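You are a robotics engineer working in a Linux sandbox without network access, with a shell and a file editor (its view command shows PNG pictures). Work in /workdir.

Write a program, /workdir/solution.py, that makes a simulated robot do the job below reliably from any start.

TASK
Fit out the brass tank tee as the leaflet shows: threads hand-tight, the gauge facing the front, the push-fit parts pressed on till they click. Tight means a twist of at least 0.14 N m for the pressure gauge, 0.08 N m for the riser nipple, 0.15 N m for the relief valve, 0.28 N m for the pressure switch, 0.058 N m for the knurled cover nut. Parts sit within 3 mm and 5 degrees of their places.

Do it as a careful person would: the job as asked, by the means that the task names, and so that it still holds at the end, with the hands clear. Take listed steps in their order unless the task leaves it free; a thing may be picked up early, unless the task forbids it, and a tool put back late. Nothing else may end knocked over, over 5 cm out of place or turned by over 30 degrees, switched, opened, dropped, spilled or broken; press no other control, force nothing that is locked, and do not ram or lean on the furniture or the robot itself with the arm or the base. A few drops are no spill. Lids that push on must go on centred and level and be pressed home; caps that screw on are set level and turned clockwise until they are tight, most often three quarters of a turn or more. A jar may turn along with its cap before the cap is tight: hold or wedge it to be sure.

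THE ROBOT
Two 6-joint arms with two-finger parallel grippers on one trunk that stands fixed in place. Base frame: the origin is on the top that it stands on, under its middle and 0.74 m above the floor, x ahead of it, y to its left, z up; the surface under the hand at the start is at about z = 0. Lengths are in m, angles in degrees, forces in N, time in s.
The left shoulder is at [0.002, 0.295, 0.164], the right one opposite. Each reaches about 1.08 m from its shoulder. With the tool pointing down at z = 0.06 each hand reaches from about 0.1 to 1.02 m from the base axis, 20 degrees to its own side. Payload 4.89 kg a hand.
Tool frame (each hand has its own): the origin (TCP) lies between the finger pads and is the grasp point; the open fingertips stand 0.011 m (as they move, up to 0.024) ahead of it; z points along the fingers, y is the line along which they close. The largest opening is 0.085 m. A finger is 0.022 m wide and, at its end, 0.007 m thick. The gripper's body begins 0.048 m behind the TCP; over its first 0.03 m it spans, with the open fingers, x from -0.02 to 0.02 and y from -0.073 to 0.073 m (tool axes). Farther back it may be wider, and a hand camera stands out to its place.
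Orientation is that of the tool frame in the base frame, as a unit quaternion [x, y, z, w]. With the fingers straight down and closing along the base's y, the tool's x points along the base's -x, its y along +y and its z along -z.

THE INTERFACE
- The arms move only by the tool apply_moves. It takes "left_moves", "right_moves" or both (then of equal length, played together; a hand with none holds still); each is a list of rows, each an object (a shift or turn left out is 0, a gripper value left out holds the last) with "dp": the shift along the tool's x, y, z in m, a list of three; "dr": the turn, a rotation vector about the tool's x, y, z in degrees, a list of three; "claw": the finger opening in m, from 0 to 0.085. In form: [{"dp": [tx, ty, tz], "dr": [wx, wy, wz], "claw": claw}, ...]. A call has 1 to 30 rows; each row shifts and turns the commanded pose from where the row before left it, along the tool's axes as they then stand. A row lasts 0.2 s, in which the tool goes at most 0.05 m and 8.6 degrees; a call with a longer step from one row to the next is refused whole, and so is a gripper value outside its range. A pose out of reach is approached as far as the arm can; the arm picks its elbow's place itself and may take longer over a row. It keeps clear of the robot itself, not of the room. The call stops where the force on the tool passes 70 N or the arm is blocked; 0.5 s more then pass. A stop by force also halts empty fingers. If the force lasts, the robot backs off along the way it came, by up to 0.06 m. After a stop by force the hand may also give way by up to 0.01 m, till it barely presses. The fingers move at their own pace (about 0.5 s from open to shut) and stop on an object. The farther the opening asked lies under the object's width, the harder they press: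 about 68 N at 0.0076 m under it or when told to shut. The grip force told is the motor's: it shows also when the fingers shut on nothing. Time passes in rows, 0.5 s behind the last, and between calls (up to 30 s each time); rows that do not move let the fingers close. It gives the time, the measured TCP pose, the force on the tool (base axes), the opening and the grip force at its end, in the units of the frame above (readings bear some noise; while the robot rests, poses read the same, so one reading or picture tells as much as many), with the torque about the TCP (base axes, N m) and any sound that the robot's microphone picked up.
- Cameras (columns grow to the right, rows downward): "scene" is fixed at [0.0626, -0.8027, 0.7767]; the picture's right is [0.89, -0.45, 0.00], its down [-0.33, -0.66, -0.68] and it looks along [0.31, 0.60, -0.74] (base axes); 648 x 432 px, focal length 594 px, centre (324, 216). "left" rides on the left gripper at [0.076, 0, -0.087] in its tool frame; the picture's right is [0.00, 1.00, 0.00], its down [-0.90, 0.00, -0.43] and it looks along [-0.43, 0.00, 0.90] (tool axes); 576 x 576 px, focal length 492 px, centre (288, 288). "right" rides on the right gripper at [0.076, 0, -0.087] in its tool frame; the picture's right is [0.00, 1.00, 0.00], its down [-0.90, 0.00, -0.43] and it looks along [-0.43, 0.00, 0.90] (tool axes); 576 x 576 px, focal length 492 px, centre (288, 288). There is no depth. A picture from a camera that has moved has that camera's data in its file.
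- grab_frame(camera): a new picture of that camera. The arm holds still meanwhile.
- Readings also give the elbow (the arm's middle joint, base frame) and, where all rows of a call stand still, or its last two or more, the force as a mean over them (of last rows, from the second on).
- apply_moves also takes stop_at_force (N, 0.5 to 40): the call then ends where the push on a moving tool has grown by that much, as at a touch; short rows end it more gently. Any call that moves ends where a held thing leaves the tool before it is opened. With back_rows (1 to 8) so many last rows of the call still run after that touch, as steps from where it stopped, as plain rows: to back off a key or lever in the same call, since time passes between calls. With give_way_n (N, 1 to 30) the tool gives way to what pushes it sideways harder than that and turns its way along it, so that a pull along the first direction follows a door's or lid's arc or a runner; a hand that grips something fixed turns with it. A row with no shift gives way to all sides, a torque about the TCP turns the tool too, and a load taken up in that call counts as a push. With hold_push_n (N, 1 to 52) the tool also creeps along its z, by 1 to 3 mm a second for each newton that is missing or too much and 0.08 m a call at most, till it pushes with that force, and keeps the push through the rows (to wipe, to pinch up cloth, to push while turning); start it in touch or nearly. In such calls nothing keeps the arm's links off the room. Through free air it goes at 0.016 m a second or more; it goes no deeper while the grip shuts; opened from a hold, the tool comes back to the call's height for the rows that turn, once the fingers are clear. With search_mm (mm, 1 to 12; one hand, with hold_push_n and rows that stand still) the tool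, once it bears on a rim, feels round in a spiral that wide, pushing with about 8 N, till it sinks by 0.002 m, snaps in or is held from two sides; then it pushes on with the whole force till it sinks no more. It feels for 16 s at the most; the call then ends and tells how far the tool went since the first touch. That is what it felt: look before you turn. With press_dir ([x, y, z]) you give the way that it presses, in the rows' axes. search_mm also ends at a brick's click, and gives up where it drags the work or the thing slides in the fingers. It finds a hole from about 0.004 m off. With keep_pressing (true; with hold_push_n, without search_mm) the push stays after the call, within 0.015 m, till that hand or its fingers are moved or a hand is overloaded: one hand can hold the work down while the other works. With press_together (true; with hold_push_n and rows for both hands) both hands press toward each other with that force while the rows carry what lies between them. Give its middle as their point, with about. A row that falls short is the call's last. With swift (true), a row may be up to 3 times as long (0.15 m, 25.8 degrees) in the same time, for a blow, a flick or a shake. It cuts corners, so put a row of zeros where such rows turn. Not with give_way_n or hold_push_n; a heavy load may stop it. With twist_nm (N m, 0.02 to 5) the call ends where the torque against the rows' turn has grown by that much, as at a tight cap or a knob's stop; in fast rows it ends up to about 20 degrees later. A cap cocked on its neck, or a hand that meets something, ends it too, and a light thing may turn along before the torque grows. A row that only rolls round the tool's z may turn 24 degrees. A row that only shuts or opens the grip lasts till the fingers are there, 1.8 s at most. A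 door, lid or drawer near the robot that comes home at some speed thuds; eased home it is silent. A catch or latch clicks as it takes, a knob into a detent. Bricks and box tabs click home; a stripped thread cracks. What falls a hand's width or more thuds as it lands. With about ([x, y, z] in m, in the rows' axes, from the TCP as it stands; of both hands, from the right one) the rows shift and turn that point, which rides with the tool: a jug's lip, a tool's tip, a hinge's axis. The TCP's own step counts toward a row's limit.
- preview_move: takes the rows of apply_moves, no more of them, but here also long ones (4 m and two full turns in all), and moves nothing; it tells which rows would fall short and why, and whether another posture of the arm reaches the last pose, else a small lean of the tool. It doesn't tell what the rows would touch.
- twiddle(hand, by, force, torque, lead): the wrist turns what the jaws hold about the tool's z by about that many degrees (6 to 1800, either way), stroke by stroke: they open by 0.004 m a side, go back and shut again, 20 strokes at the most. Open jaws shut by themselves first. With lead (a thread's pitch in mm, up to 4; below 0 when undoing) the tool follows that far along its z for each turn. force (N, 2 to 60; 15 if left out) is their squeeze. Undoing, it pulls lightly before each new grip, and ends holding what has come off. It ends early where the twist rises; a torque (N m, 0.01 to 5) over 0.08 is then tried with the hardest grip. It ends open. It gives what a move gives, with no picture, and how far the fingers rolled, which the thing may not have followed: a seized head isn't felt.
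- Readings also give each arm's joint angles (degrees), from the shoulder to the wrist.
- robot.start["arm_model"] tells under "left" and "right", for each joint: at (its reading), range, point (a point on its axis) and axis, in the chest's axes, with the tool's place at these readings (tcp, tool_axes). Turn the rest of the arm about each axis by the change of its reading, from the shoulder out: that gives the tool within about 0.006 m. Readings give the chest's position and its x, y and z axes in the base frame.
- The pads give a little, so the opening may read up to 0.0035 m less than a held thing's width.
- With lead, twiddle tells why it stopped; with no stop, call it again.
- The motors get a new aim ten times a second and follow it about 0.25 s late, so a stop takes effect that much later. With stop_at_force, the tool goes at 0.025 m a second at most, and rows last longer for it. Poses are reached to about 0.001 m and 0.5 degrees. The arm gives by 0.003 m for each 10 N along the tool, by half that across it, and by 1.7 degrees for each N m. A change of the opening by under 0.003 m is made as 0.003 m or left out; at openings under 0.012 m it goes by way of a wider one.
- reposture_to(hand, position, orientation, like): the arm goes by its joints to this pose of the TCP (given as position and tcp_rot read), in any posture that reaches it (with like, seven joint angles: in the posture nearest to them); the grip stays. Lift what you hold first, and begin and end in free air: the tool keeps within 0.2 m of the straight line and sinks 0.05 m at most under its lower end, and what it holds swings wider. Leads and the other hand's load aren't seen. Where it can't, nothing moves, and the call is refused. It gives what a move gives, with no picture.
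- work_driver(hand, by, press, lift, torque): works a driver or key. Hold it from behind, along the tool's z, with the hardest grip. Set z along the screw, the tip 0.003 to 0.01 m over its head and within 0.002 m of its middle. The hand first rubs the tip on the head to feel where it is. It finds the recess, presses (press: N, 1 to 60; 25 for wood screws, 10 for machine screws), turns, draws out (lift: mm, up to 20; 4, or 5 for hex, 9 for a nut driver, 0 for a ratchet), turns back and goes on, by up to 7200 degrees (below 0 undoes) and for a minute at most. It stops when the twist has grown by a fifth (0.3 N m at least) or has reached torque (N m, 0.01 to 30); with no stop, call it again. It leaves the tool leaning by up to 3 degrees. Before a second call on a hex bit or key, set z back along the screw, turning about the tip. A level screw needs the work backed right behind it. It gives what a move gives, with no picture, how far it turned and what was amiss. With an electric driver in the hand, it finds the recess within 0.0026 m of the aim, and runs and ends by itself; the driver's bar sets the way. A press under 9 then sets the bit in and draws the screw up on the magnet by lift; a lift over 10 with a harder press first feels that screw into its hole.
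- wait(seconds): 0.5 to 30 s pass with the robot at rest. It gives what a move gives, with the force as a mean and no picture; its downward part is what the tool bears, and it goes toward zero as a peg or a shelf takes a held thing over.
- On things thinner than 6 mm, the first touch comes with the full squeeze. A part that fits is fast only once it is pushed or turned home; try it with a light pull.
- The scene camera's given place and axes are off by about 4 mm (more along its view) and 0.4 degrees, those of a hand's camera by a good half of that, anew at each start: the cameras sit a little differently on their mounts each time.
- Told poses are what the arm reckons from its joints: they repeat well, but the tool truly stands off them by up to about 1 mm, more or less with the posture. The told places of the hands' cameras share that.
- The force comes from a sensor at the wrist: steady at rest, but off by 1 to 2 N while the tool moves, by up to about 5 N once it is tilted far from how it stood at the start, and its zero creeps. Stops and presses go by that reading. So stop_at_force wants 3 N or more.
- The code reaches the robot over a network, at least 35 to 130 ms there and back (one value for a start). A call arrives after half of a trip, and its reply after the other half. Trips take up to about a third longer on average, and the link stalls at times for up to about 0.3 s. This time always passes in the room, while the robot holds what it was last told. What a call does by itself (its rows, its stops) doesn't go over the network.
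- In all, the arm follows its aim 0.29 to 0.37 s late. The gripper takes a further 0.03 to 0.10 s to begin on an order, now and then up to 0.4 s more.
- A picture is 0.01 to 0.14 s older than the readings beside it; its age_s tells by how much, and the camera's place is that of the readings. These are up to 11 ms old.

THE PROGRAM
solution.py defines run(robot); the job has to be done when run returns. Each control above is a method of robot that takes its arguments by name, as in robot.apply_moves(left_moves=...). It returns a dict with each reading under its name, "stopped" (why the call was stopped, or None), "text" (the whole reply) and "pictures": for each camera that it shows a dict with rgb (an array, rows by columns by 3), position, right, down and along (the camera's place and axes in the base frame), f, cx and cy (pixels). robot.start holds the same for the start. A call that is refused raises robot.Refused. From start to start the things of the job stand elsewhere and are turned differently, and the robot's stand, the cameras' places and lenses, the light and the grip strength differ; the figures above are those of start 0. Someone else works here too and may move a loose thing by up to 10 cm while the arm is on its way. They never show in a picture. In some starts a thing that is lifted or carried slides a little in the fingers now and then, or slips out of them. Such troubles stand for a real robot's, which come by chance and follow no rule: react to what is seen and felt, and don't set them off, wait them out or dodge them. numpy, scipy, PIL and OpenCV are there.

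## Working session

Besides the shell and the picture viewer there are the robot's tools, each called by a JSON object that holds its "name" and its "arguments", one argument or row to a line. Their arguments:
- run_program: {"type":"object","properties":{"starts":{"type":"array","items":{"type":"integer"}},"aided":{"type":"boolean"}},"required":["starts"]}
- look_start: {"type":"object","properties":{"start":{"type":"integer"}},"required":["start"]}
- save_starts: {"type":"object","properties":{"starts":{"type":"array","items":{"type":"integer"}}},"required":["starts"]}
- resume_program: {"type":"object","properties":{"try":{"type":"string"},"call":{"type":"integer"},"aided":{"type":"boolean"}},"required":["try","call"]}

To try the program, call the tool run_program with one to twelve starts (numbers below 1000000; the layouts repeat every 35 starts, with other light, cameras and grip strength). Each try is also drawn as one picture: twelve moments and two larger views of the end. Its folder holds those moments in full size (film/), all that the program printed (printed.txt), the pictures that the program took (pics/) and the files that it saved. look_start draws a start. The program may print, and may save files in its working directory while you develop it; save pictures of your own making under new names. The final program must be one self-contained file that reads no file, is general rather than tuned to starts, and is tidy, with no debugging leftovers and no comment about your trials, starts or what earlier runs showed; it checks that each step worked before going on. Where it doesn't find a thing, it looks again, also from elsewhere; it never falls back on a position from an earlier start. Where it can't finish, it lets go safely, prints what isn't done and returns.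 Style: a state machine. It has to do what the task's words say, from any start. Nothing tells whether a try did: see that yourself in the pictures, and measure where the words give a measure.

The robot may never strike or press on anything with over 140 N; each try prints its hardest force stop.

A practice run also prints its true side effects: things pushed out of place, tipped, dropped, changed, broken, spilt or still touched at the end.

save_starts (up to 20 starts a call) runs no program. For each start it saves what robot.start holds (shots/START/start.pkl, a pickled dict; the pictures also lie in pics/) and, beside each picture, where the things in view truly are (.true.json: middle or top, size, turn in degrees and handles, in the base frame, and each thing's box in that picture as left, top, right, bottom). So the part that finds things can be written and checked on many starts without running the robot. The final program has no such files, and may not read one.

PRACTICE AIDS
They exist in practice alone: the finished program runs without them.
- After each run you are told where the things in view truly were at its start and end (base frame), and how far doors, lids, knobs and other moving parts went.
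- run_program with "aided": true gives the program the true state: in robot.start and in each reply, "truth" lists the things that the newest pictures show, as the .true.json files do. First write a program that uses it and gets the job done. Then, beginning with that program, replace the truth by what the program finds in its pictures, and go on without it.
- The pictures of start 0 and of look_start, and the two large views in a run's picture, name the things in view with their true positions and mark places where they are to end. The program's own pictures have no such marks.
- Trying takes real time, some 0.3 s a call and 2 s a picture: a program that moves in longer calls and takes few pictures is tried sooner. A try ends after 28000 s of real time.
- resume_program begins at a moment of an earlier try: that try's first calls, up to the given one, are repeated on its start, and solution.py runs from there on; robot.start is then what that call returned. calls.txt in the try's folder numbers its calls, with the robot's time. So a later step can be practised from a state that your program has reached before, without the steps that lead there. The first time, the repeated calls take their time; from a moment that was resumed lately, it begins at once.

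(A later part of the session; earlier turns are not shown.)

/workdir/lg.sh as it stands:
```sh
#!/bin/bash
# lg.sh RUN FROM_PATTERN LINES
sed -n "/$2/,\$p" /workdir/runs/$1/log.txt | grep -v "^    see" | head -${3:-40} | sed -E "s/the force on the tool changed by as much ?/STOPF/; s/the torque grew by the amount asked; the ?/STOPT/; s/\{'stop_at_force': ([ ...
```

```bash
cd /workdir; cat src/e_vision.py src/g_find.py; cat dev/spy.py dev/short.py
```

```text
# ---------------------------------------------------------------- seeing

# Spans of lightness, blueness and redness, as logarithms relative to the bench's wood.
TINTS = {
    'brass': ((-2.2, 0.3), (-2.0, -0.3), (-0.2, 0.55)),
    'grey': ((-1.4, 0.6), (0.14, 0.6), (-0.3, 0.0)),
    'dark': ((-4.0, -0.7), (0.05, 0.7), (-0.35, 0.08)),
    'drab': ((-4.0, 0.6), (0.12, 0.7), (-0.35, 0.03)),
    'blue': ((-3.0, 0.1), (0.52, 2.0), (-1.0, 0.05)),
    'red': ((-2.2, 0.1), (-0.7, 0.3), (0.55, 1.5)),
}
COOL = {'grey', 'dark', 'drab'}
# How far a fit may be expected to move a pose: along x, y, z in m and about them in degrees.
UPRIGHT = (0.01, 0.01, 0.0001, 0.05, 0.05, 15)
TIPPED = (0.01, 0.01, 0.001, 6, 6, 15)
FALLEN = (0.01, 0.01, 0.003, 8, 8, 15)
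MOUNTING = (0.002, 0.002, 0.004, 0.3, 0.3, 0.3)
HINT, SURE = 0.27, 0.42  # likenesses: worth a closer look, and taken as found


def sample(image, pixels):
    flat = np.asarray(pixels, np.float32).reshape(-1, 2)
    rows = np.resize(flat, (-(-len(flat) // 1024), 1024, 2))
    values = cv2.remap(image, rows, None, cv2.INTER_LINEAR, borderMode=cv2.BORDER_REPLICATE)
    return values.reshape(-1, *image.shape[2:])[:len(flat)].reshape(pixels.shape[:-1] + image.shape[2:])


class View:
    """What a hand's camera can see while its arm has the given joints."""

    def __init__(self, hand, joints):
        lens = hand.cell.robot.start['pictures'][hand.name]
        self.focal, self.centre = lens['f'], np.array([lens['cx'], lens['cy']]) - 0.5
        self.hand, self.told = hand, hand.arm.forward(joints)[0][0] @ CAMERA_MOUNT
        self.balls, self.radii = hand.balls(joints)

    @property
    def pose(self):
        return self.told @ self.hand.mount

    @property
    def eye(self):
        return self.pose[:3, 3]

    def project(self, points):
        local = (points - self.eye) @ self.pose[:3, :3]
        return local[..., :2] / np.maximum(local[..., 2:], 1e-3) * self.focal + self.centre

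    def frames(self, pixels):
        return (np.abs(pixels - self.centre) < self.centre - 4).all(-1)

    def shows(self, points, others, margin=-0.0004):
        """Whether points lie in the picture, hidden neither by the robot nor by other things."""
        balls, radii, rays = self.balls[0] - self.eye, self.radii + 0.0015, points - self.eye
        along = unit(rays) @ balls.T
        inside = radii ** 2 - (balls ** 2).sum(1) + along ** 2
        enter = along - np.sqrt(np.abs(inside))
        hidden = (inside > 0) & (enter > 0.02) & (enter < np.linalg.norm(rays, axis=1)[:, None])
        return self.frames(self.project(points)) & ~hidden.any(1) & others.in_sight(self.eye, points, -margin)


class Picture(View):
    """A picture from a hand's camera as the robot stands now."""

    def __init__(self, hand, data=None):
        super().__init__(hand, hand.joints)
        data = data or hand.cell.call('grab_frame', camera=hand.name)['pictures'][hand.name]
        self.image = cv2.GaussianBlur(data['rgb'].astype(np.float32), (0, 0), 0.6)
        self.told = shift(*data['position'])
        self.told[:3, :3] = Rotation.from_matrix(np.c_[data['right'], data['down'], data['along']]).as_matrix()
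        balls, radii = hand.other.balls(hand.other.joints)
        self.balls, self.radii = np.concatenate([self.balls, balls], axis=1), np.r_[self.radii, radii]

    @cached_property
    def tints(self):
        """For each colour, how well each pixel fits it, from 0 to 1. Glare passes for brass."""
        smooth = cv2.GaussianBlur(self.image, (0, 0), 0.8)
        red, green, blue = np.log(smooth + 8).transpose(2, 0, 1)
        traits = np.stack([(red + green) / 2, blue - (red + green) / 2, red - green], axis=2)
        wood = traits[(np.abs(traits[..., 1:] - [-0.38, 0.17]) < [0.2, 0.15]).all(2)]
        if len(wood):
            traits -= np.median(wood[wood[:, 0] >= np.median(wood[:, 0])], axis=0)
        traits[..., 1] += np.interp(traits[..., 0], (-2.0, -0.5, 0.0, 0.3), (0.25, 0, 0, -0.35)) * (traits[..., 1] < 0.05)
        maps = {}
        for name, spans in TINTS.items():
            low, high = np.float32(spans).T
            maps[name] = np.clip(0.5 + (np.minimum(traits - low, high - traits) / np.float32([0.4, 0.16, 0.1])).min(2), 0, 1)
        glare = np.clip(np.maximum((smooth[..., 0] - 234) / 18, (traits[..., 0] - 0.18) / 0.12), 0, 0.8)
        maps['brass'] = cv2.morphologyEx(np.maximum(maps['brass'], glare), cv2.MORPH_CLOSE, np.ones((3, 3)))
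        return maps

    def spots(self, colour, height, spacing):
        """Grid points at a height on which the picture shows a colour."""
        pixels = 2.0 * np.argwhere(self.tints[colour][::2, ::2] > 0.7)[:, ::-1]
        rays = np.c_[(pixels - self.centre) / self.focal, np.ones(len(pixels))] @ self.pose[:3, :3].T
        rays = rays[unit(rays)[:, 2] < -0.25]
        points = self.eye + rays * (height - self.eye[2]) / rays[:, 2:]
        return np.unique(np.round(points * [1, 1, 0] / spacing), axis=0) * spacing + height * Z

    def colouring(self, shape, poses, others=None):
        """How well the colours agree with a shape at each pose, up to 1; its colour all around it counts against it."""
        total, weight = np.zeros(len(poses)), np.full(len(poses), 1e-9)
        views = np.einsum('nji,nj->ni', poses[:, :3, :3], self.eye - poses[:, :3, 3]) - shape.middle
        bearing = (views @ BEARINGS.T).argmax(1)
        for colour in shape.looks.keys() & TINTS.keys():
            points, normals, showing = shape.looks[colour]
            # Upright faces mirror the bench, which spoils a cool colour.
            facing = showing[bearing] * (np.clip(poses[:, 2, :3] @ normals.T, 0.15, 1) if colour in ('grey', 'drab', 'blue') else 1)
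            placed = points @ poses[:, :3, :3].transpose(0, 2, 1) + poses[:, None, :3, 3]
            pixels = self.project(placed)
            shown = self.frames(pixels) if others is None else self.shows(placed.reshape(-1, 3), others).reshape(facing.shape)
            damping = np.sqrt(facing.sum(1) + 2)
            total += (facing * shown * (2 * sample(self.tints[colour], pixels) - 1)).sum(1) / damping
            weight += (facing * np.where(shown, 1, 0.5)).sum(1) / damping
        centres = poses[:, :3, :3] @ shape.middle + poses[:, :3, 3]
        ring = self.project(centres[:, None] + 0.7 * shape.size * RING[::4, :2] @ self.pose[:3, :2].T)
        return total / weight - 0.6 * (sample(self.tints[shape.colour], ring) * self.frames(ring)).mean(1)

    def outline(self, shape, pose, others):
        """The points and directions of a shape's edges that the picture shows."""
        distance = np.linalg.norm(apply(pose, shape.middle) - self.eye)
        points, ways = shape.outline(apply(inverse(pose), self.eye), max(3 * distance / self.focal, shape.size / 120))
        points, ways = apply(pose, points), ways @ pose[:3, :3].T
        shown = self.shows(points, others)
        return points[shown], ways[shown]

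    def edges(self, points, ways, reach):
        """For each point of an outline: its normal in the picture, the offset to a real edge, and that edge's contrast."""
        pixels = self.project(points)
        along = unit(self.project(points + 1e-4 * ways) - pixels)
        normals = along[:, ::-1] * [1, -1]
        offsets = np.arange(-reach - 1.5, reach + 1.6, 0.5)
        line = pixels[:, None] + normals[:, None] * offsets[:, None]
        profile = sum(sample(self.image, line + k * along[:, None]) for k in (-1, 0, 1)) / 3
        slope = np.linalg.norm(profile[:, 4:] - profile[:, :-4], axis=2)
        before, here, after, offsets = slope[:, :-2], slope[:, 1:-1], slope[:, 2:], offsets[3:-3]
        contrast = here / (profile[:, 3:-3].mean(2) + 25) * ((here > before) & (here >= after))
        best = np.arange(len(points)), (np.sqrt(contrast) * np.exp(-(offsets / reach) ** 2)).argmax(1)
        finer = 0.25 * (before - after)[best] / np.minimum((before - 2 * here + after)[best], -1e-6)
        return normals, offsets[best[1]] + np.clip(finer, -0.25, 0.25), contrast[best]

    def leverage(self, points, normals, frame):
        """Pixels that outline points move along their normals for a unit of each of a frame's six freedoms."""
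        moved = [apply(frame @ nudge(step) @ inverse(frame), points) for step in 1e-4 * np.eye(6)]
        return ((self.project(np.array(moved)) - self.project(points)) * normals).sum(2).T / 1e-4

    def support(self, shape, pose, others):
        """The share of a shape's outline on which the picture has an edge."""
        points, ways = self.outline(shape, pose, others)
        if len(points) < 12:
            return 0.0
        _, offsets, contrast = self.edges(points, ways, 4)
        return np.mean(np.exp(-(offsets / 1.5) ** 2) * np.clip(contrast / 0.15, 0, 1))

    def likeness(self, shape, pose, others):
        """How surely the picture shows a shape at a pose, from 0 to 1: by edges and colours, or by very clear edges alone."""
        support, colouring = self.support(shape, pose, others), self.colouring(shape, pose[None], others)[0]
        return support * max(np.sqrt(max(colouring + 0.25, 0) / 1.25), 0.55 * support)

    def confirms(self, shape, pose, others):
        """Whether a shape shows where it is expected, even if in shade or glare."""
        return self.likeness(shape, pose, others) > HINT or self.support(shape, pose, others) > SURE


def fit(shape, pose, pictures, others, spread, slack, axes=np.eye(4), calibrate=False):
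    """Move a shape, by up to about slack, till its outline lies on edges; with calibrate, the camera's mount too."""
    frame = shift(*apply(pose, shape.middle) - axes[:3, 3]) @ axes
    hand, state, fitted = pictures[0].hand, np.zeros(12), pose
    stiffness = np.diag(1 / np.r_[spread, MOUNTING if calibrate else np.full(6, 1e-9)] ** 2)
    state[6:] = calibrate * deviation(np.eye(4), hand.mount)
    widest = slack * pictures[0].focal / np.linalg.norm(frame[:3, 3] - pictures[0].eye)
    for reach in np.geomspace(max(widest, 4), 2.5, 6):
        rows, offsets, weights = [], [], []
        for picture in pictures:
            points, ways = picture.outline(shape, fitted, others)
            if len(points):
                normals, offset, contrast = picture.edges(points, ways, reach)
                rows.append(np.c_[picture.leverage(points, normals, frame), -picture.leverage(points, normals, picture.pose)])
                offsets.append(offset)
                weights.append(np.clip(contrast / 0.25, 0, 1) * min(1, 60 / len(points)))
        if not rows:
            break
        rows, offsets, weights, step = np.concatenate(rows), np.concatenate(offsets), np.concatenate(weights), np.zeros(12)
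        for _ in range(6):
            weighted = rows.T * weights / (1 + ((offsets - rows @ step) / (0.3 * reach)) ** 2) ** 2
            step = np.linalg.solve(weighted @ rows + stiffness, weighted @ offsets - stiffness @ state)
        state += step
        fitted = frame @ nudge(state[:6]) @ inverse(frame) @ pose
        if calibrate:
            hand.mount = nudge(state[6:])
    return fitted @ turn(Z, -deviation(pose, fitted)[5]) if shape.plain else fitted


def refit(shape, pose, picture, others, spread, slack, axes=np.eye(4)):
    """The better of a narrow and a wide fit."""
    fits = [fit(shape, pose, [picture], others, spread, reach, axes) for reach in (slack / 4, slack)]
    return max(fits, key=lambda fitted: picture.likeness(shape, fitted, others))


def spun(shape, pose, picture, others, spread):
    """A sided shape turned about its axis, and end for end if it lies, to where it fits best."""
    middle = shift(z=shape.middle[2])
    ends = [np.eye(4)] + [middle @ turn(X, 180) @ inverse(middle)] * int(abs(pose[2, 2]) < 0.3)
    poses = np.array([pose @ end @ turn(Z, yaw) for end in ends for yaw in range(0, 360, 6)])
    lowest = (poses[:, 2, :3] @ shape.corners.T).min(1) + poses[:, 2, 3]
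    best = (picture.colouring(shape, poses) - (lowest < -0.004)).argmax()
    return max(pose, fit(shape, poses[best], [picture], others, spread, 0.003), key=lambda p: picture.likeness(shape, p, others))


def guesses(shape, rests, yaws, picture, others, allowed):
    """Rough poses at which the colours of a picture agree with a shape in one of its rests."""
    spacing, anchor = min(shape.size / 9, 0.015), shape.looks[shape.colour][0].mean(0)
    alike = Shape(ROOM[1:2] + [s for s in others.solids if s.colour == shape.colour or {s.colour, shape.colour} <= COOL])
    poses = []
    for rest in rests:
        spots = picture.spots(shape.colour, apply(rest, anchor)[2], spacing)
        ground = spots * [1, 1, 0] + apply(rest, shape.corners)[:, 2].min() * Z
        spots = spots[allowed(spots) & (others.distances(ground).min(0) < 0.002)]
        behind = picture.eye + (spots - picture.eye) * picture.eye[2] / (picture.eye[2] - spots[:, 2:])
        spots = spots[picture.shows(spots, others, 0.004) & picture.shows(behind, alike, 0.004)]
        for yaw in (0,) if shape.plain and abs(rest[2, 2]) > 0.99 else yaws:
            turned = turn(Z, yaw) @ rest
            poses.append(np.tile(turned, (len(spots), 1, 1)))
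            poses[-1][:, :3, 3] += spots - apply(turned, anchor)
    poses = np.concatenate(poses)
    if not len(poses):
        return []
    scores = np.concatenate([picture.colouring(shape, poses[k:k + 2000]) for k in range(0, len(poses), 2000)])
    centres, rough = poses[:, :3, :3] @ anchor + poses[:, :3, 3], []
    for count in (6, 2, 2, 2, 2):
        if scores.max() < -0.15:
            break
        here = np.flatnonzero(np.linalg.norm(centres - centres[scores.argmax()], axis=1) < min(shape.size, 0.1) / 2)
        here = here[np.argsort(-scores[here])]
        firsts = np.sort(np.unique(poses[here, 2, :3].round(2), axis=0, return_index=True)[1])
        rough += list(poses[here[firsts[:count]]])
        scores[here] = -1
    for index, pose in enumerate(rough):
        for scale in (1, 1, 0.5, 0.3):
            centre, steps = shift(*apply(pose, anchor)), scale * NEIGHBOURS * [spacing / 2, spacing / 2, 0.4 * (yaws[1] - yaws[0])]
            near = np.array([shift(x, y) @ centre @ turn(Z, yaw) @ inverse(centre) @ pose for x, y, yaw in steps])
            rough[index] = pose = near[picture.colouring(shape, near).argmax()]
    return rough


def sightings(shape, poses, picture, others):
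    """Rough poses fitted to the edges of a picture: (likeness, pose), the best first."""
    found = []
    for pose in poses:
        spread = UPRIGHT if abs(pose[2, 2]) > 0.99 else TIPPED
        pose = refit(shape, pose, picture, others, spread, min(shape.size / 6, 0.022))
        found.append(spun(shape, pose, picture, others, spread) if shape.sided else pose)
    return ranked(shape, found, [picture], others)


def agreed(shape, poses, pictures, others):
    """Poses, and those that lie also end for end, fitted to pictures from several sides at once."""
    middles = [shift(*apply(pose, shape.corners).mean(0)) for pose in poses]
    turned = [middle @ turn(Z, 180) @ inverse(middle) @ pose for middle, pose in zip(middles, poses) if abs(pose[2, 2]) < 0.5]
< truncated lines 262-284 >
...les = (1.0, 1.35) if distance < 0.4 else (1.0, 0.8)
    for hand in hands or cell.hands:
        stances = [*product(yaws, (10, -10, -25, 28), scales), *product(yaws, (-70, -50, 28), (1.1, 1.9) if distance < 0.25 else ())]
        turns = [turn(Z, yaw) @ DOWN @ turn(Y, tilt) @ CAMERA_MOUNT for yaw, tilt, _ in stances]
        poses = [shift(*target) @ shift(*-camera[:3, 3]) @ camera @ shift(z=-distance * stance[2]) @ inverse(CAMERA_MOUNT)
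                 for camera, stance in zip(turns, stances)]
        joints = hand.arm.solve(np.array(poses))
        for index in np.flatnonzero(hand.room(joints, TRAVEL_GAP, alone=True) >= 0):
            view, (_, tilt, scale) = View(hand, joints[index]), stances[index]
            shown = view.shows(points, others, 0.002).mean()
            effort = np.abs(joints[index] - hand.joints) @ [1, 0.5, 0.5, 0.3, 0.3, 0.2] + 300 * np.linalg.norm(target - hand.arm.foot)
            stale = sum(np.linalg.norm(view.eye - eye) < 0.5 * distance for eye in avoid)
            if shown > 0:
                options.append((shown - effort / 1500 - abs(tilt) / 300 - 0.4 * abs(scale - 1) - 0.4 * stale, view, joints[index]))
    options.sort(key=lambda option: -option[0])
    for _, view, joints in islice((option for option in options if option[1].hand.can_pan(option[2])), 8):
        with suppress(Setback):
            view.hand.travel(view.told @ inverse(CAMERA_MOUNT), sight=np.linspace(view.eye, target, 12))
            return Picture(view.hand)
    return None


def on_bench(cell, points):
    tee = cell.things['tee'].pose
    flat = points[:, :2] if tee is None else apply(inverse(tee), points)[:, :2]
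    low, high = ((0.0, -0.7), (0.75, 0.7)) if tee is None else BENCH
    return ((flat > low) & (flat < high)).all(1)


def sweep(cell, near, distance, album):
    """The album's pictures, then new ones till all the bench that can be seen has been, outward from near."""
    unseen = np.array(list(product(np.arange(-0.1, 0.71, 0.03), np.arange(-0.9, 0.9, 0.03), [0.012])))
    unseen = unseen[on_bench(cell, unseen) & (cell.scenery().distances(unseen)[1:].min(0) > 0.008)]
    for index in range(len(album) + 30):
        if index >= len(album):
            if not len(unseen):
                return
            apart = np.linalg.norm(unseen[:, None] - unseen, axis=2)
            worth = np.exp(-(apart / (0.4 * distance)) ** 2).sum(1) ** 0.5 / (0.3 + np.linalg.norm(unseen - near, axis=1))
            apart = apart[worth.argmax()]
            picture = look(cell, unseen[apart < 0.45 * distance], distance, cell.scenery())
            unseen = unseen[apart > (0.04 if picture else 0.1)]
            if picture is None:
                continue
            album.append(picture)
        picture = album[min(index, len(album) - 1)]
        yield picture
        near_enough = np.linalg.norm(unseen - picture.eye, axis=1) < 1.35 * distance
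        unseen = unseen[~(near_enough & picture.shows(unseen, cell.scenery(), 0.012))]


def around(shape, pose):
    return [shift(*step) @ pose for step in NEIGHBOURS[::3] * min(shape.size / 25, 0.015)]


def locate(cell, thing, rests, yaws=ANY_WAY, shape=None, album=None, distances=(0.52, 0.33), likely=()):
    """Find a thing: likely places and pictures of the bench give hints, and close looks at each hint decide. Returns whether it was found."""
    shape, others, refuted = shape or thing.shape, cell.scenery(thing), []
    near = thing.fell if thing.fell is not None else thing.pose[:3, 3] if thing.pose is not None else 0.35 * X
    sides = 1 if thing.fell is None else 3
    for hand in cell.hands:
        if hand.opening < 0.08 and hand.room(hand.joints, CLOSE_GAP, 0.085)[0] > 0:
            hand.grip(0.085)

    def seen(picture, *hints):
        rough = guesses(shape, rests, yaws, picture, others, lambda points: on_bench(cell, points))
        return sightings(shape, [*hints, *rough], picture, others)

    def hints():
        yield from ((SURE, pose) for pose in (*likely, thing.pose) if pose is not None)
        for distance, pictures in zip(distances, ([] if album is None else album, [])):
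            for picture in sweep(cell, near, distance, pictures):
                yield from seen(picture)

    for likeness, pose in hints():
        centre, pictures, pool = apply(pose, shape.middle), [], []
        if likeness < HINT or sum(np.linalg.norm(centre - spot) < 0.015 for spot in refuted) >= 1 + (likeness > SURE):
            continue
        if len(refuted) >= 20:
            break
        refuted.append(centre)
        for _ in range(sides + 2):
            points = apply(pose, shape.skin(shape.size / 7)[0])
            close = look(cell, points[points[:, 2] > 0.004], np.clip(1.15 * shape.size, 0.22, 0.6), others, avoid=[p.eye for p in pictures])
            if close is None and likeness > SURE and thing.pose is None:
                thing.pose = pose
                raise Setback(f'the {thing.name} cannot be seen from close by')
            found = seen(close, *around(shape, pose)) if close else []
            if not found or found[0][0] < HINT:
                break
            if np.linalg.norm(apply(found[0][1] - pose, shape.middle)) > max(0.015, shape.size / 4 * (sides > 1)):
                likeness, pose = found[0]
                pictures, pool = [], []
                continue
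            pictures.append(close)
            pool += [pose for _, pose in found[:5]]
            likeness, pose = (agreed(shape, pool, pictures[-sides:], others) or found if sides > 1 else found)[0]
            if likeness > SURE and len(pictures) >= sides:
                thing.pose, thing.sure, thing.seen = pose, True, close
                return True
    return False


def calibrate(hand):
    """Learn how a hand's camera sits from pictures of the tee taken all round it. Returns the tee's pose."""
    cell, tee = hand.cell, hand.cell.things['tee']
    others, pictures = cell.scenery(tee), []
    points = apply(tee.pose @ shift(y=-0.04 * hand.arm.side, z=0.078), 0.02 * RING[::8] * [1, 4, 0])
    for yaw, distance in zip((0, 90, 180, 270), (0.21, 0.34, 0.21, 0.24)):
        pictures.append(look(cell, points, distance, others, [hand], (yaw, yaw - 20, yaw + 20)))
    pictures, pose = [picture for picture in pictures if picture], tee.pose
    if len(pictures) >= 3:
        for slack in (0.006, 0.002):
            pose = fit(tee.shape, pose, pictures, others, UPRIGHT, slack, calibrate=True)
        if np.median([picture.support(tee.shape, pose, others) for picture in pictures]) > SURE:
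            return pose
    hand.mount = np.eye(4)
    raise Setback(f'the {hand.name} camera could not be checked on the tee')


def survey(cell, album):
    """Find the tee, the leaflet and the racks, calibrate the cameras, and then place the racks' parts exactly."""
    things, level = cell.things, [np.eye(4)]
    loaded = {name: Shape(SHAPES[name].solids + [solid for part, slot in slots.items() for solid in SHAPES[part].placed(slot)], colour)
              for name, (colour, slots) in RACKS.items()}

    def stock(name):
        for part, slot in RACKS[name][1].items():
            things[part].pose, things[part].sure = things[name].pose @ slot, True

    for name in ('tee', 'leaflet', *RACKS):
        if not things[name].sure and not locate(cell, things[name], level, FACING, loaded.get(name), album):
            raise Setback(f'the {name} was not found')
        if name in RACKS:
            stock(name)
    poses = [calibrate(hand) for hand in cell.hands]
    things['tee'].pose = poses[0] @ nudge(deviation(*poses) / 2)
    for name, (_, slots) in RACKS.items():
        rack, others = things[name], cell.scenery(things[name], *map(things.get, slots))
        rack.pose = refit(loaded[name], rack.pose, rack.seen, others, UPRIGHT, 0.008)
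        stock(name)


def usual_rests(cell, thing):
    """How a part may be found: standing, or lying if it is apt to; once it has fallen, any way up and on any flat top."""
    if thing.fell is None:
        return thing.shape.rests[:6 if thing.shape.sided else 1]
    tops = {round(solid.pose[2, 3] + solid.half[2], 4) for solid in cell.scenery(thing).solids[len(ROOM):]
            if solid.sharp and solid.half[:2].min() > 0.025 and solid.pose[2, 2] > 0.99}
    return [shift(z=top) @ rest for top in {0, *tops} for rest in thing.shape.rests]


def track(cell, thing, hand):
    """Check in a new picture that a thing is still where it was, and better its pose."""
    picture, others, shape = Picture(hand), cell.scenery(thing), thing.shape
    spread = UPRIGHT if abs(thing.pose[2, 2]) > 0.99 else TIPPED
    pose = refit(shape, thing.pose, picture, others, spread, 0.006)
    if picture.likeness(shape, pose, others) < SURE:
        fits = [fit(shape, start, [picture], others, spread, 0.002) for start in around(shape, thing.pose)]
        pose = max(pose, *fits, key=lambda fitted: picture.likeness(shape, fitted, others) + 0.5 * picture.support(shape, fitted, others))
    if not picture.confirms(shape, pose, others):
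        thing.sure = False
        raise Setback(f'the {thing.name} is no longer where it was')
    thing.pose = pose


# ================================================================ development logging (not part of the final program)
import pickle, time
np.set_printoptions(precision=4, suppress=True, linewidth=200)
LOG = open('log.txt', 'w'); T0 = time.time(); KNOWN = {}; PICS = []; JOB = []; SAID = set()
TRUE = {'pressure gauge':'gauge','riser nipple':'nipple','relief valve':'relief','pressure switch':'switch','switch cover':'cover','knurled cover nut':'nut',
        'push-fit ball valve':'valve','blue pipe stub':'pipe','push-fit end cap':'cap','leaflet':'leaflet'}
def say(*a):
    LOG.write(' '.join(str(x) for x in a) + '\n'); LOG.flush()
def tr(k):
    t = KNOWN.get(k); return f"true {t['centre']} y{wrap(t['yaw'] + 90):.0f} t{t['tilt']} z{t['foot_top_z'][0]}" if t else ''
def ps(p):
    return None if p is None else f"{(p[:3, 3] * 1000).round(1)} y{heading(p):.1f} up{p[2, :3].round(2)}"
def wrapped(owner, name):
    def deco(f):
        old = owner[name] if isinstance(owner, dict) else getattr(owner, name)
        new = lambda *a, **k: f(old, *a, **k)
        new.__name__ = name
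        owner.__setitem__(name, new) if isinstance(owner, dict) else setattr(owner, name, new)
    return deco
G = globals()
@wrapped(Cell, 'call')
def _(old, cell, tool, **k):
    r = old(cell, tool, **k)
    for t in r.get('truth') or []:
        if t['name'] in TRUE: KNOWN[TRUE[t['name']]] = t
    if tool == 'apply_moves':
        h = 'left' if 'left_moves' in k else 'right'; o = {a: b for a, b in k.items() if not a.endswith('moves')}
        extra = [l for l in r['text'].split('\n') if l.startswith(('heard', 'stops so', 'the left tool', 'the right tool'))]
        if 'out of reach' in r['text'] or 'blocked' in (r['stopped'] or ''): say('    !!', [l for l in r['text'].split('\n') if 'out of reach' in l or 'blocked' in l], r['left_joint angles'], r['right_joint angles'], r[h+'_grip_width'])
        extra = [l for l in extra if l not in SAID or l.startswith('heard')]; SAID.update(extra)
        if 'search_mm' in o: o = {'search': o['hold_push_n']}; extra = [l for l in r['text'].split('\n') if 'left_' not in l and 'right_' not in l and not l.startswith(('t:', 'chest', 'stops so', 'stopped'))]
        if r['stopped'] or extra or 'search' in o or 'hold_push_n' in o or 'twist_nm' in o:
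            say('    .', h[0], o, f"p{r[h+'_position']} r{r[h+'_joint angles'][6]} F{r[h+'_ft_force']} M{r[h+'_moment'][2]} w{r[h+'_grip_width']}", (r['stopped'] or '').split('hand): ')[-1][:40], extra or '')
    return r
@wrapped(Picture, '__init__')
def _(old, self, hand, data=None):
    cell = hand.cell
    data = data or cell.call('grab_frame', camera=hand.name)['pictures'][hand.name]
    old(self, hand, data); self.n = len(PICS); job = JOB[0] if JOB else None
    PICS.append(dict(hand=hand.name, pic={**data, 'rgb': cv2.imencode('.jpg', data['rgb'][..., ::-1], [cv2.IMWRITE_JPEG_QUALITY, 97, cv2.IMWRITE_JPEG_SAMPLING_FACTOR, cv2.IMWRITE_JPEG_SAMPLING_FACTOR_444])[1]},
                     reply={k: v for k, v in cell.reply.items() if k not in ('pictures', 'arm_model', 'text')}, mounts=[h.mount for h in cell.hands], known=dict(KNOWN),
                     things={k: (t.pose, t.hold) for k, t in cell.things.items()}, state=job and (job.now, job.steps and job.step.part)))
@wrapped(G, 'sightings')
def _(old, shape, poses, picture, *a):
    t = time.time(); r = old(shape, poses, picture, *a)
    name = next((k for k, s in SHAPES.items() if s is shape), 'rack')
    if r and r[0][0] > 0.15: say('    see', name, picture.n, [f'{l:.2f} {(p[:2, 3] * 1000).round().astype(int)}' for l, p in r[:3] if l > 0.15], f'{time.time() - t:.1f}s')
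    return r
@wrapped(G, 'refit')
def _(old, shape, pose, picture, others, spread, slack, axes=np.eye(4)):
    p = old(shape, pose, picture, others, spread, slack, axes)
    if JOB[0].now not in ('look_around', 'find'):
        d = deviation(shift(*pose[:3, 3] - axes[:3, 3]) @ axes, p @ inverse(pose) @ shift(*pose[:3, 3] - axes[:3, 3]) @ axes)
        say('    fit', picture.n, f'L{picture.likeness(shape, p, others):.2f} s{picture.support(shape, p, others):.2f}', (d[:3] * 1000).round(1), d[3:].round(1), ps(p), tr(JOB[0].step.part))
    return p
@wrapped(G, 'locate')
def _(old, cell, thing, *a, **k):
    r = old(cell, thing, *a, **k); say('  located' if r else '  NOT FOUND', thing.name, r and thing.seen.n, ps(thing.pose), tr(thing.name)); return r
@wrapped(G, 'calibrate')
def _(old, hand):
    r = old(hand); d = deviation(np.eye(4), hand.mount); say('  calibrated', hand.name, (d[:3] * 1000).round(1), d[3:].round(2), ps(r)); return r
for name in [n for n, f in vars(Job).items() if callable(f) and f.__code__.co_argcount == 1 and n not in ('run', 'lower')]:
    @wrapped(Job, name)
    def _(old, job, name=name):
        if name == 'pick': say('  plan', job.plan.final, 'grip', ps(job.plan.grip), 'goal', ps(job.plan.goal))
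        job.now = name; say(name, job.steps and job.step.part, job.plan and job.hand.name, f"t={job.cell.reply['t']:.0f} real={time.time() - T0:.0f}",
                            f'lag{job.lag:.1f} h{job.height * 1000:.1f} w{job.hand.opening:.4f}' if job.plan and job.steps and job.thing.hold is not None else '')
        try: return old(job)
        except Setback as e: say('SETBACK', name, e, job.steps and tr(job.step.part)); raise
def run(robot):
    job = Job(robot); job.now = 'start'; JOB.append(job)
    try: job.run()
    finally:
        say('END', {k: tr(k) for k in KNOWN})
        pickle.dump(dict(start={k: v for k, v in robot.start.items()}, pics=PICS), open('pics.pkl', 'wb'))
PATIENCE = 9; LIMIT = 4500
@wrapped(Cell, 'call')
def _(old, cell, tool, **k):
    if time.time() - T0 > LIMIT: say('TIME IS UP'); raise TimeoutError
    return old(cell, tool, **k)
```

```bash
cd /workdir; ./lg.sh 041_start63 "^find cover" 60 220; echo ------; ./lg.sh 041_start44 "^find cover" 70 220
```

```text
find cover left t=761 real=1009 
choose_grip cover None t=761 real=1009 
 plan True grip [ 0. 0. 45.] y-90.0 up[ 0. 0. -1.] goal [265.8 -60.4 192. ] y2.3 
pick cover left t=761 real=1009 
 fit 41 L0.69 s0.74 [ 0.5 -0.5 -0. ] [0. 0. 0.1] [ 2.7 -280.2 -0.1] y76.3  true [0.002,-0.28,0.026] y-104 t0 z0.0
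 !! ["left hand out of reach,approached as far as the arm can: row 17 (row 17: the arm would meet the robots body; short by 0.005 m and 0.0 degrees)"] [83.7,37.5,0.0,84.7,122.1,90.1,69.9] [-149.8,7.9,0.0,77.2,85.3,90.0,0
SETBACK pick the fingers did not get it true [0.073,-0.254,0.026] y-102 t0 z0.0
recover cover left t=794 real=1033 
find cover left t=798 real=1036 
 located cover 43 [ 72.5 -254.5 -0. ] y-102.3  true [0.073,-0.254,0.026] y-102 t0 z0.0
choose_grip cover None t=806 real=1048 
 plan True grip [ 0. 0. 45.] y90.0 up[ 0. 0. -1.] goal [265.8 -60.4 192. ] y-177.7 
pick cover left t=806 real=1048 
 fit 44 L0.63 s0.75 [ 0.7 0.3 -0. ] [0. 0. 0.2] [ 73.3 -254.2 -0.1] y-102.1  true [0.073,-0.254,0.026] y-102 t0 z0.0
 fit 45 L0.40 s0.57 [-0.6 -0.4 -0. ] [-0. -0. -0.2] [ 72.7 -254.6 -0.1] y-102.4  true [0.073,-0.254,0.026] y-102 t0 z0.0
carry cover left t=823 real=1066 lag75.3 h-119.7 w0.0559
 . l {} p[0.0729,-0.2595,0.2358] r65.3 F[-0.2,0.2,-0.1] M0.01 w0.0 the held thing left the tool; the comman [heard: thud]
SETBACK carry the cover slipped out of the fingers true [0.06,-0.263,0.028] y-94 t90 z0.0
recover cover left t=825 real=1069 
find cover left t=827 real=1070 
 located cover 48 [ 61.4 -238.1 27.2] y86.8 up[1. 0. 0.] true [0.06,-0.263,0.028] y-94 t90 z0.0
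choose_grip cover None t=856 real=1115 
 plan False grip [19.3 34.5 26. ] y-161.6 up[-0. -1. 0.] goal [ 335.5 -589. 43.1] y-15.0 up[0. 1. 0.]
pick cover right t=856 real=1116 
 fit 49 L0.65 s0.80 [ 2.3 0.3 -0.2] [-0. -0.5 -0.4] [ 63.7 -237.8 27. ] y86.3 up[ 1. -0.01 0. ] true [0.06,-0.263,0.028] y-94 t90 z0.0
 fit 50 L0.40 s0.85 [-0.8 0.1 -0.1] [-0.1 1.5 0.2] [ 62.9 -237.7 26.9] y86.6 up[1. 0.02 0. ] true [0.06,-0.263,0.028] y-94 t90 z0.0
carry cover right t=911 real=1161 lag100.8 h55.4 w0.0517
 fit 51 L0.87 s0.91 [-2. 0.3 0.6] [ 0. -0. 0.] [ 336.9 -588.8 111.4] y65.4 up[ 0. 1. -0.] true [0.315,-0.602,0.113] y-132 t90 z0.07
 fit 51 L0.89 s0.93 [-1.9 0.2 0.9] [0.2 0.3 0.1] [ 336.7 -588.7 111.2] y-129.2 up[-0. 1. 0.] true [0.315,-0.602,0.113] y-132 t90 z0.07
 fit 51 L0.89 s0.93 [ 2.6 0.2 -4.5] [0.2 0.3 0.1] [ 336.7 -588.7 111.2] y-118.1 up[-0. 1. 0.] true [0.315,-0.602,0.113] y-132 t90 z0.07
set_down cover right t=922 real=1174 lag80.4 h49.9 w0.0517
 . r f4 p[0.322,-0.617,0.0781] r-0.6 F[-0.4,-1.3,-1.1] M-0.1 w0.0517 STOPF
 fit 52 L0.83 s0.85 [ 0.7 -0.1 -1.4] [-0.2 -0.2 -0.2] [ 336.2 -589.1 41.6] y50.4 up[ 0. 1. -0.] true [0.314,-0.602,0.043] y120 t90 z0.0
find cover right t=931 real=1182 
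choose_grip cover None t=931 real=1182 
 plan False grip [ 0. 1.5 31.3] y-90.0 up[-0.77 0. -0.64] goal [ 365.9 -600.4 0.1] y-90.0 
pick cover right t=931 real=1182 
 fit 53 L0.82 s0.90 [-0. -0.5 -0.1] [0.4 0.1 0.2] [ 336.2 -589.6 41.5] y168.0 up[-0. 1. -0.] true [0.314,-0.602,0.043] y120 t90 z0.0
 fit 54 L0.90 s0.90 [ 1.7 -0. 0.6] [-0.5 0.1 -0.1] [ 337.9 -589.6 42.2] y-1.4 up[0.01 1. 0. ] true [0.316,-0.602,0.043] y165 t90 z0.0
SETBACK pick the fingers did not get it true [0.318,-0.601,0.043] y-73 t90 z0.0
recover cover right t=943 real=1194 
find cover right t=947 real=1197 
 located cover 57 [ 340.9 -587.9 41.8] y-111.2 up[-0. 1. 0.] true [0.318,-0.601,0.043] y120 t90 z0.0
choose_grip cover None t=967 real=1235 
 plan False grip [ 0. 1.7 51. ] y-90.0 up[-0.87 0. -0.5 ] goal [ 315.9 -650.4 0.1] y-90.0 
pick cover right t=967 real=1235 
 fit 58 L0.86 s0.91 [ 0.4 -0.2 -0.3] [ 0.1 -0.2 -0.1] [ 341.3 -588.2 41.5] y-176.5 up[-0. 1. -0.] true [0.318,-0.601,0.043] y120 t90 z0.0
 fit 59 L0.79 s0.79 [-0.8 -0.7 -0.2] [-1. 0.6 0.2] [ 340.5 -588.9 41.4] y-35.3 up[0.01 1. 0.02] true [0.318,-0.601,0.043] y120 t90 z0.0
carry cover right t=994 real=1257 lag51.3 h114.4 w0.0559
 fit 60 L0.24 s0.66 [0. 0.8 0.5] [ 0. -0. -0.] [ 314.7 -650.8 70.2] y-89.8  true [0.315,-0.65,0.095] y90 t1 z0.069
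 fit 60 L0.33 s0.78 [0.4 0.5 0.9] [ 0.7 0.6 -0.1] [ 314.6 -650.5 69.7] y-90.4 up[-0. 0.01 1. ] true [0.315,-0.65,0.095] y90 t1 z0.069
 fit 60 L0.21 s0.62 [-2.4 0.4 -1. ] [ 0.6 -0. 0.2] [ 314.8 -650.4 66.1] y-90.4  true [0.315,-0.65,0.095] y90 t1 z0.069
set_down cover right t=1002 real=1269 lag0.1 h50.6 w0.0559
 . r f4 p[0.3199,-0.6499,0.0522] r157.2 F[-0.6,-2.0,-1.9] M-0.26 w0.0559 STOPF
 fit 61 L0.64 s0.78 [ 1. -0.2 -0.1] [0. 0. 0.4] [ 316.9 -650.6 -0. ] y-89.6  true [0.318,-0.65,0.026] y91 t0 z0.0
find cover right t=1010 real=1280 
choose_grip cover None t=1010 real=1280 
 plan True grip [ 0. 0. 45.] y90.0 up[ 0. 0. -1.] goal [265.8 -60.4 192. ] y2.3 
pick cover right t=1010 real=1280 
 fit 62 L0.70 s0.72 [ 0.7 0.9 -0. ] [ 0. 0. -0.1] [ 317.7 -649.7 -0. ] y-89.7  true [0.318,-0.65,0.026] y91 t0 z0.0
------
find cover right t=727 real=922 
choose_grip cover None t=727 real=922 
 plan True grip [ 0. 0. 45.] y-90.0 up[ 0. 0. -1.] goal [316. -59.5 192. ] y-179.9 
pick cover right t=727 real=922 
 fit 39 L0.74 s0.75 [-0.1 -0.3 -0. ] [ 0. -0. -0.3] [ 489.2 -530.4 -0. ] y-27.6  true [0.489,-0.531,0.026] y-27 t0 z0.0
 fit 40 L0.71 s0.73 [-0. -0. -0.1] [-0. 0. -0.] [ 489.2 -530.4 -0.1] y-27.7  true [0.489,-0.531,0.026] y-27 t0 z0.0
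carry cover right t=744 real=941 lag152.1 h-120.4 w0.0560
 . r {} p[0.4999,-0.5378,0.3024] r85.9 F[0.3,-0.8,-0.2] M-0.06 w0.0 the held thing left the tool; the comman [heard: thud]
SETBACK carry the cover slipped out of the fingers true [0.354,-0.498,0.028] y177 t178 z0.001
recover cover right t=747 real=946 
find cover right t=749 real=947 
 located cover 45 [ 355. -500.9 51.2] y-3.6 up[ 0. 0. -1.] true [0.354,-0.498,0.028] y177 t178 z0.001
choose_grip cover None t=789 real=1009 
 plan False grip [ 0. 2. 26.5] y90.0 up[0.5 0. 0.87] goal [ 477.4 -619.1 43. ] y-105.0 up[0. 1. 0.]
pick cover right t=789 real=1009 
 fit 46 L0.75 s0.82 [ 0.2 0.1 -0. ] [-0. -0. -0.1] [ 355.2 -500.8 51.2] y-3.7 up[ 0. 0. -1.] true [0.354,-0.498,0.028] y177 t178 z0.001
 fit 47 L0.62 s0.78 [ 0.2 -0.3 0.1] [ 0. -0. 0.5] [ 355.4 -501.1 51.3] y-3.2 up[ 0. 0. -1.] true [0.354,-0.498,0.028] y177 t178 z0.001
SETBACK pick the fingers did not get it true [0.356,-0.501,0.026] y177 t180 z0.0
recover cover right t=814 real=1027 
find cover right t=817 real=1029 
 located cover 50 [ 355.7 -500.9 51.2] y176.5 up[ 0. 0. -1.] true [0.356,-0.501,0.026] y177 t180 z0.0
choose_grip cover None t=842 real=1072 
 plan False grip [ 0. 3.5 23.9] y-90.0 up[-0.5 0. 0.87] goal [ 366.1 -622.1 43. ] y-135.0 up[0. 1. 0.]
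pick cover right t=842 real=1073 
 fit 51 L0.76 s0.83 [ 0.3 0. -0. ] [0. 0. 0.1] [ 356. -500.9 51.2] y176.6 up[ 0. 0. -1.] true [0.356,-0.501,0.026] y177 t180 z0.0
 fit 52 L0.67 s0.73 [-0.1 -0.1 -0. ] [-0. -0. -0.2] [ 355.9 -501.1 51.2] y176.4 up[ 0. 0. -1.] true [0.356,-0.501,0.026] y177 t180 z0.0
SETBACK pick the fingers did not get it true [0.356,-0.501,0.026] y176 t180 z0.0
recover cover right t=864 real=1089 
find cover right t=868 real=1092 
 located cover 55 [ 355.9 -500.4 51.2] y176.1 up[-0. -0. -1.] true [0.356,-0.501,0.026] y176 t180 z0.0
choose_grip cover None t=890 real=1134 
 plan False grip [ 0. 6.1 26.5] y-90.0 up[-0.87 0. 0.5 ] goal [ 435.7 -588.1 43. ] y-15.0 up[0. 1. 0.]
pick cover right t=890 real=1134 
 fit 56 L0.79 s0.87 [ 0.1 -0.3 -0. ] [0. 0. 0.2] [ 356. -500.8 51.1] y176.3 up[-0. -0. -1.] true [0.356,-0.501,0.026] y176 t180 z0.0
 fit 57 L0.81 s0.84 [-0.5 2. 0. ] [ 0. 0. -0.4] [ 355.4 -498.7 51.2] y175.9 up[-0. -0. -1.] true [0.355,-0.499,0.026] y176 t180 z0.0
SETBACK pick the fingers did not get it true [0.355,-0.495,0.026] y176 t180 z0.0
recover cover right t=913 real=1153 
find cover right t=917 real=1156 
 located cover 60 [ 354.9 -495.1 51.3] y-4.0 up[ 0. 0. -1.] true [0.355,-0.495,0.026] y176 t180 z0.0
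choose_grip cover None t=942 real=1196 
shove cover right t=942 real=1202 
find cover right t=977 real=1228 
 located cover 63 [ 429.7 -528.6 51. ] y-19.6 up[ 0. 0. -1.] true [0.43,-0.529,0.026] y160 t180 z0.0
choose_grip cover None t=995 real=1262 
 plan False grip [ 0. 2. 26.5] y90.0 up[0.5 0. 0.87] goal [ 477.4 -619.1 43. ] y-105.0 up[0. 1. 0.]
pick cover right t=995 real=1262 
 fit 64 L0.84 s0.91 [ 0.2 -1. 0. ] [-0. -0. -0.1] [ 429.9 -529.5 51. ] y-19.7 up[ 0. 0. -1.] true [0.43,-0.529,0.026] y160 t180 z0.0
 fit 65 L0.54 s0.73 [-0.2 0.4 0.3] [ 0. -0. -0.3] [ 429.7 -529.1 51.3] y-20.0 up[ 0. 0. -1.] true [0.43,-0.529,0.026] y160 t180 z0.0
SETBACK pick the fingers did not get it true [0.429,-0.53,0.026] y160 t180 z0.0
recover cover right t=1022 real=1282 
find cover right t=1026 real=1285 
 located cover 68 [ 429.4 -529.9 51.1] y160.2 up[ 0. -0. -1.] true [0.429,-0.53,0.026] y160 t180 z0.0
choose_grip cover None t=1050 real=1326 
 plan False grip [ 0. 3.5 23.9] y-90.0 up[-0.5 0. 0.87] goal [ 416.1 -622.1 43. ] y-135.0 up[0. 1. 0.]
pick cover right t=1050 real=1326 
 fit 69 L0.79 s0.83 [-0.2 -0. -0. ] [-0. 0. -0.] [ 429.2 -530. 51.1] y160.2 up[ 0. -0. -1.] true [0.429,-0.53,0.026] y160 t180 z0.0
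 fit 70 L0.64 s0.68 [0.2 0.4 0. ] [ 0. -0. -0.1] [ 429.4 -529.6 51.1] y160.1 up[ 0. -0. -1.] true [0.429,-0.53,0.026] y160 t180 z0.0
SETBACK pick the fingers did not get it true [0.429,-0.53,0.026] y160 t180 z0.0
recover cover right t=1072 real=1343 
find cover right t=1075 real=1346 
 located cover 73 [ 429.3 -529.3 51.4] y160.2 up[-0. 0. -1.] true [0.429,-0.53,0.026] y160 t180 z0.0
choose_grip cover None t=1096 real=1382 
 plan False grip [ 0. 2. 26.5] y90.0 up[0.5 0. 0.87] goal [ 416.1 -622.1 43. ] y-135.0 up[0. 1. 0.]
pick cover right t=1096 real=1382 
 fit 74 L0.84 s0.90 [-0.3 -0.1 -0. ] [ 0. -0. 0.1] [ 429. -529.4 51.3] y160.2 up[-0. 0. -1.] true [0.429,-0.53,0.026] y160 t180 z0.0
 fit 75 L0.71 s0.78 [ 0.4 0.5 -0. ] [ 0. -0. -0.] [ 429.4 -528.9 51.3] y160.2 up[-0. 0. -1.] true [0.429,-0.53,0.026] y160 t180 z0.0
SETBACK pick the fingers did not get it true [0.43,-0.53,0.026] y160 t180 z0.0
recover cover right t=1117 real=1396 
find cover right t=1121 real=1399 
 located cover 78 [ 429.8 -529.5 51.2] y160.1 up[-0. -0. -1.] true [0.43,-0.53,0.026] y160 t180 z0.0
```

```bash
cd /workdir; ls runs/041_start44 runs/041_start44/film | head -40; grep -n "t=8[01][0-9]\| 81[0-9]\." runs/041_start44/calls.txt | head -20; sed -n 1,5p runs/041_start44/calls.txt | cut -c1-200; ./lg.sh 041_start63 "^find cover right t=1010" 40 260
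```

```text
runs/041_start44:
calls.txt
film
film.png
log.txt
pics
pics.pkl
printed.txt
solution.py

runs/041_start44/film:
00_0s.png
01_46s.png
02_100s.png
03_137s.png
04_194s.png
05_274s.png
06_381s.png
07_533s.png
08_738s.png
09_864s.png
10_1013s.png
11_1172s.png
343:343 810.3 s apply_moves
344:344 810.4 s grab_frame
345:345 811.8 s apply_moves
346:346 813.6 s apply_moves
347:347 814.7 s apply_moves
348:348 816.9 s apply_moves
349:349 818.0 s apply_moves
1 0.9 s apply_moves
2 4.9 s apply_moves
3 5.8 s apply_moves
4 7.5 s apply_moves
5 12.9 s apply_moves
find cover right t=1010 real=1280 
choose_grip cover None t=1010 real=1280 
 plan True grip [ 0. 0. 45.] y90.0 up[ 0. 0. -1.] goal [265.8 -60.4 192. ] y2.3 
pick cover right t=1010 real=1280 
 fit 62 L0.70 s0.72 [ 0.7 0.9 -0. ] [ 0. 0. -0.1] [ 317.7 -649.7 -0. ] y-89.7  true [0.318,-0.65,0.026] y91 t0 z0.0
 fit 63 L0.56 s0.62 [ 0.1 0.3 -0. ] [ 0. -0. 0.2] [ 317.8 -649.4 -0. ] y-89.4  true [0.318,-0.65,0.026] y91 t0 z0.0
carry cover right t=1030 real=1299 lag88.1 h-119.6 w0.0559
 . r {} p[0.3255,-0.67,0.2644] r-65.5 F[0.0,0.2,0.0] M-0.02 w0.0 the held thing left the tool; the comman [heard: thud]
SETBACK carry the cover slipped out of the fingers true [0.259,-0.945,-0.506] y144 t149 z-0.554
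recover cover right t=1032 real=1303 
 . r {} p[0.3258,-0.67,0.2645] r-65.6 F[0.2,0.7,-0.1] M-0.03 w0.0745 [heard: thud,thud]
find cover right t=1033 real=1304 
 NOT FOUND cover False [ 317.8 -649.4 -0. ] y-89.4  true [0.121,-0.807,-0.712] y27 t90 z-0.74
SETBACK find it was not found true [0.121,-0.807,-0.712] y27 t90 z-0.74
recover cover None t=1413 real=1784 
find cover None t=1413 real=1784 
finish cover None t=1413 real=1784 
END {cover: true [0.121,-0.807,-0.712] y27 t90 z-0.74,gauge: true [0.267,0.025,0.11] y0 t0 z0.072,relief: true [0.263,-0.145,0.109] y0 t0 z0.072,nipple: true [0.266,-0.06,0.122] y-45 t0 z0.072,switch: true [0.266,-0.06,0.208] y2 t0 z0.164,valve: true [0.334,0.
```

```bash
cd /workdir; sed -n 255,273p src/e_vision.py; sed -n 1,22p src/g_find.py; cat dev/off2.py | head -60
```

```text
    return ranked(shape, found, [picture], others)


def agreed(shape, poses, pictures, others):
    """Poses, and those that lie also end for end, fitted to pictures from several sides at once."""
    middles = [shift(*apply(pose, shape.corners).mean(0)) for pose in poses]
    turned = [middle @ turn(Z, 180) @ inverse(middle) @ pose for middle, pose in zip(middles, poses) if abs(pose[2, 2]) < 0.5]
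    return ranked(shape, [fit(shape, pose, pictures, others, FALLEN, 0.006) for pose in (*poses, *turned)], pictures, others)


def ranked(shape, poses, pictures, others):
    """(Likeness, pose) for those of the poses that are distinct and not inside another thing, the best first."""
    found, skin = [], shape.skin(shape.size / 12)[0]
    for pose in poses:
        distinct = all(np.abs(apply(pose - other, skin)).max() > 0.001 for _, other in found)
        if distinct and np.percentile(others.distances(apply(pose, skin)).min(0), 10) > -0.0055:
            shares = np.array([picture.shows(apply(pose, skin), others).mean() for picture in pictures])
            found.append((np.mean([picture.likeness(shape, pose, others) for picture in pictures] * np.minimum(shares / 0.5, 1)), pose))
    return sorted(found, key=lambda sighting: -sighting[0])


# ---------------------------------------------------------------- finding

ANY_WAY, FACING = range(0, 360, 20), range(-30, 31, 10)


def look(cell, points, distance, others, hands=None, yaws=range(0, 360, 30), avoid=()):
    """A picture from a place that shows as many of the points as can be, and not from the places in avoid."""
    target, options = points.mean(0), []
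    scales = (1.0, 1.35) if distance < 0.4 else (1.0, 0.8)
    for hand in hands or cell.hands:
        stances = [*product(yaws, (10, -10, -25, 28), scales), *product(yaws, (-70, -50, 28), (1.1, 1.9) if distance < 0.25 else ())]
        turns = [turn(Z, yaw) @ DOWN @ turn(Y, tilt) @ CAMERA_MOUNT for yaw, tilt, _ in stances]
        poses = [shift(*target) @ shift(*-camera[:3, 3]) @ camera @ shift(z=-distance * stance[2]) @ inverse(CAMERA_MOUNT)
                 for camera, stance in zip(turns, stances)]
        joints = hand.arm.solve(np.array(poses))
        for index in np.flatnonzero(hand.room(joints, TRAVEL_GAP, alone=True) >= 0):
            view, (_, tilt, scale) = View(hand, joints[index]), stances[index]
            shown = view.shows(points, others, 0.002).mean()
            effort = np.abs(joints[index] - hand.joints) @ [1, 0.5, 0.5, 0.3, 0.3, 0.2] + 300 * np.linalg.norm(target - hand.arm.foot)
            stale = sum(np.linalg.norm(view.eye - eye) < 0.5 * distance for eye in avoid)
"""Offline access to the pictures of a spied run."""
import os; os.environ['OMP_NUM_THREADS']='1'; os.environ['OPENBLAS_NUM_THREADS']='1'
import sys,pickle,glob,types,time
m=types.ModuleType('sol'); sys.modules['sol']=m
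for f in sorted(glob.glob('/workdir/src/[a-h]_*.py')): exec(compile(open(f).read(),f,'exec'),m.__dict__)
globals().update({k:v for k,v in m.__dict__.items() if not k.startswith('__')})
cv2.setNumThreads(1); np.set_printoptions(precision=3,suppress=True,linewidth=180)
from meas import save
_D={}
def data(run):
    if run not in _D:
        if len(_D)>3: _D.clear()
        _D[run]=pickle.load(open(glob.glob(f'/workdir/runs/{run}/pics.pkl')[0],'rb'))
    return _D[run]
def pic(run,n,cell=None):
    d=data(run); p=d['pics'][n]; fresh=cell is None
    cell=cell or Cell(types.SimpleNamespace(start=d['start'])); cell.reply=p['reply']
    if fresh:
        for h,M in zip(cell.hands,p['mounts']): h.mount=M
        for k,(a,b) in p['things'].items(): cell.things[k].pose,cell.things[k].hold=a,b
    hand=next(h for h in cell.hands if h.name==p['hand'])
    P=Picture(hand,{**p['pic'],'rgb':cv2.imdecode(p['pic']['rgb'],1)[...,::-1]}); P.meta=p; P.tool=hand.measured
    return cell,P
def pose_of(P,name):
    t=P.hand.cell.things[name]; return t.pose if t.hold is None else P.tool@t.hold
def crop(P,shape,poses,size=300,pad=1.4,label='',others=None,full=False):
    O=others or Shape(ROOM[:1]); uv=P.project(apply(poses[0],shape.corners)); c=(uv.min(0)+uv.max(0))/2; h=np.ptp(uv,axis=0).max()/2*pad+6
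    if full or h>288: c=np.array([288,288]); h=288
    k=-size/2/h; M=np.array([[k,0,size/2-k*c[0]],[0,k,size/2-k*c[1]]]); im=cv2.warpAffine((255*(P.image/255)**.7).astype(np.uint8),M,(size,size),flags=cv2.INTER_CUBIC)
    for p,col in zip(poses,((0,255,255),(255,0,255))):
        for u in P.project(P.outline(shape,p,O)[0])@M[:,:2].T+M[:,2]:
            if 0<=u.min() and u.max()<size-2: im[int(u[1]):int(u[1])+2,int(u[0]):int(u[0])+2]=col
    cv2.putText(im,label,(2,12),0,.45,(255,255,255)); return im
if __name__=='__main__':
    size,cols=int(sys.argv[1]),int(sys.argv[2]); ims=[]
    for a in sys.argv[3:]:
        if 'start' in a: run=a; continue
        n,*k=a.split(':'); cell,P=pic(run,int(n)); name=k[0].replace('_',' ') if k and k[0] else P.meta['state'][1]; t=cell.things[name]; O=cell.scenery(t); p=pose_of(P,name)
        if p is None: ims.append(crop(P,t.shape,[shift(z=-5)],size,label=a,full=True)); continue
        if 'r' in k[1:]: p=refit(t.shape,p,P,O,UPRIGHT if p[2,2]>.99 else TIPPED,.006)
        ims.append(crop(P,t.shape,[p],size,label=f"{a} {P.meta['state'] and P.meta['state'][0]} {P.likeness(t.shape,p,O):.2f}",others=O,full='f' in k[1:]))
    save(ims,cols)
```

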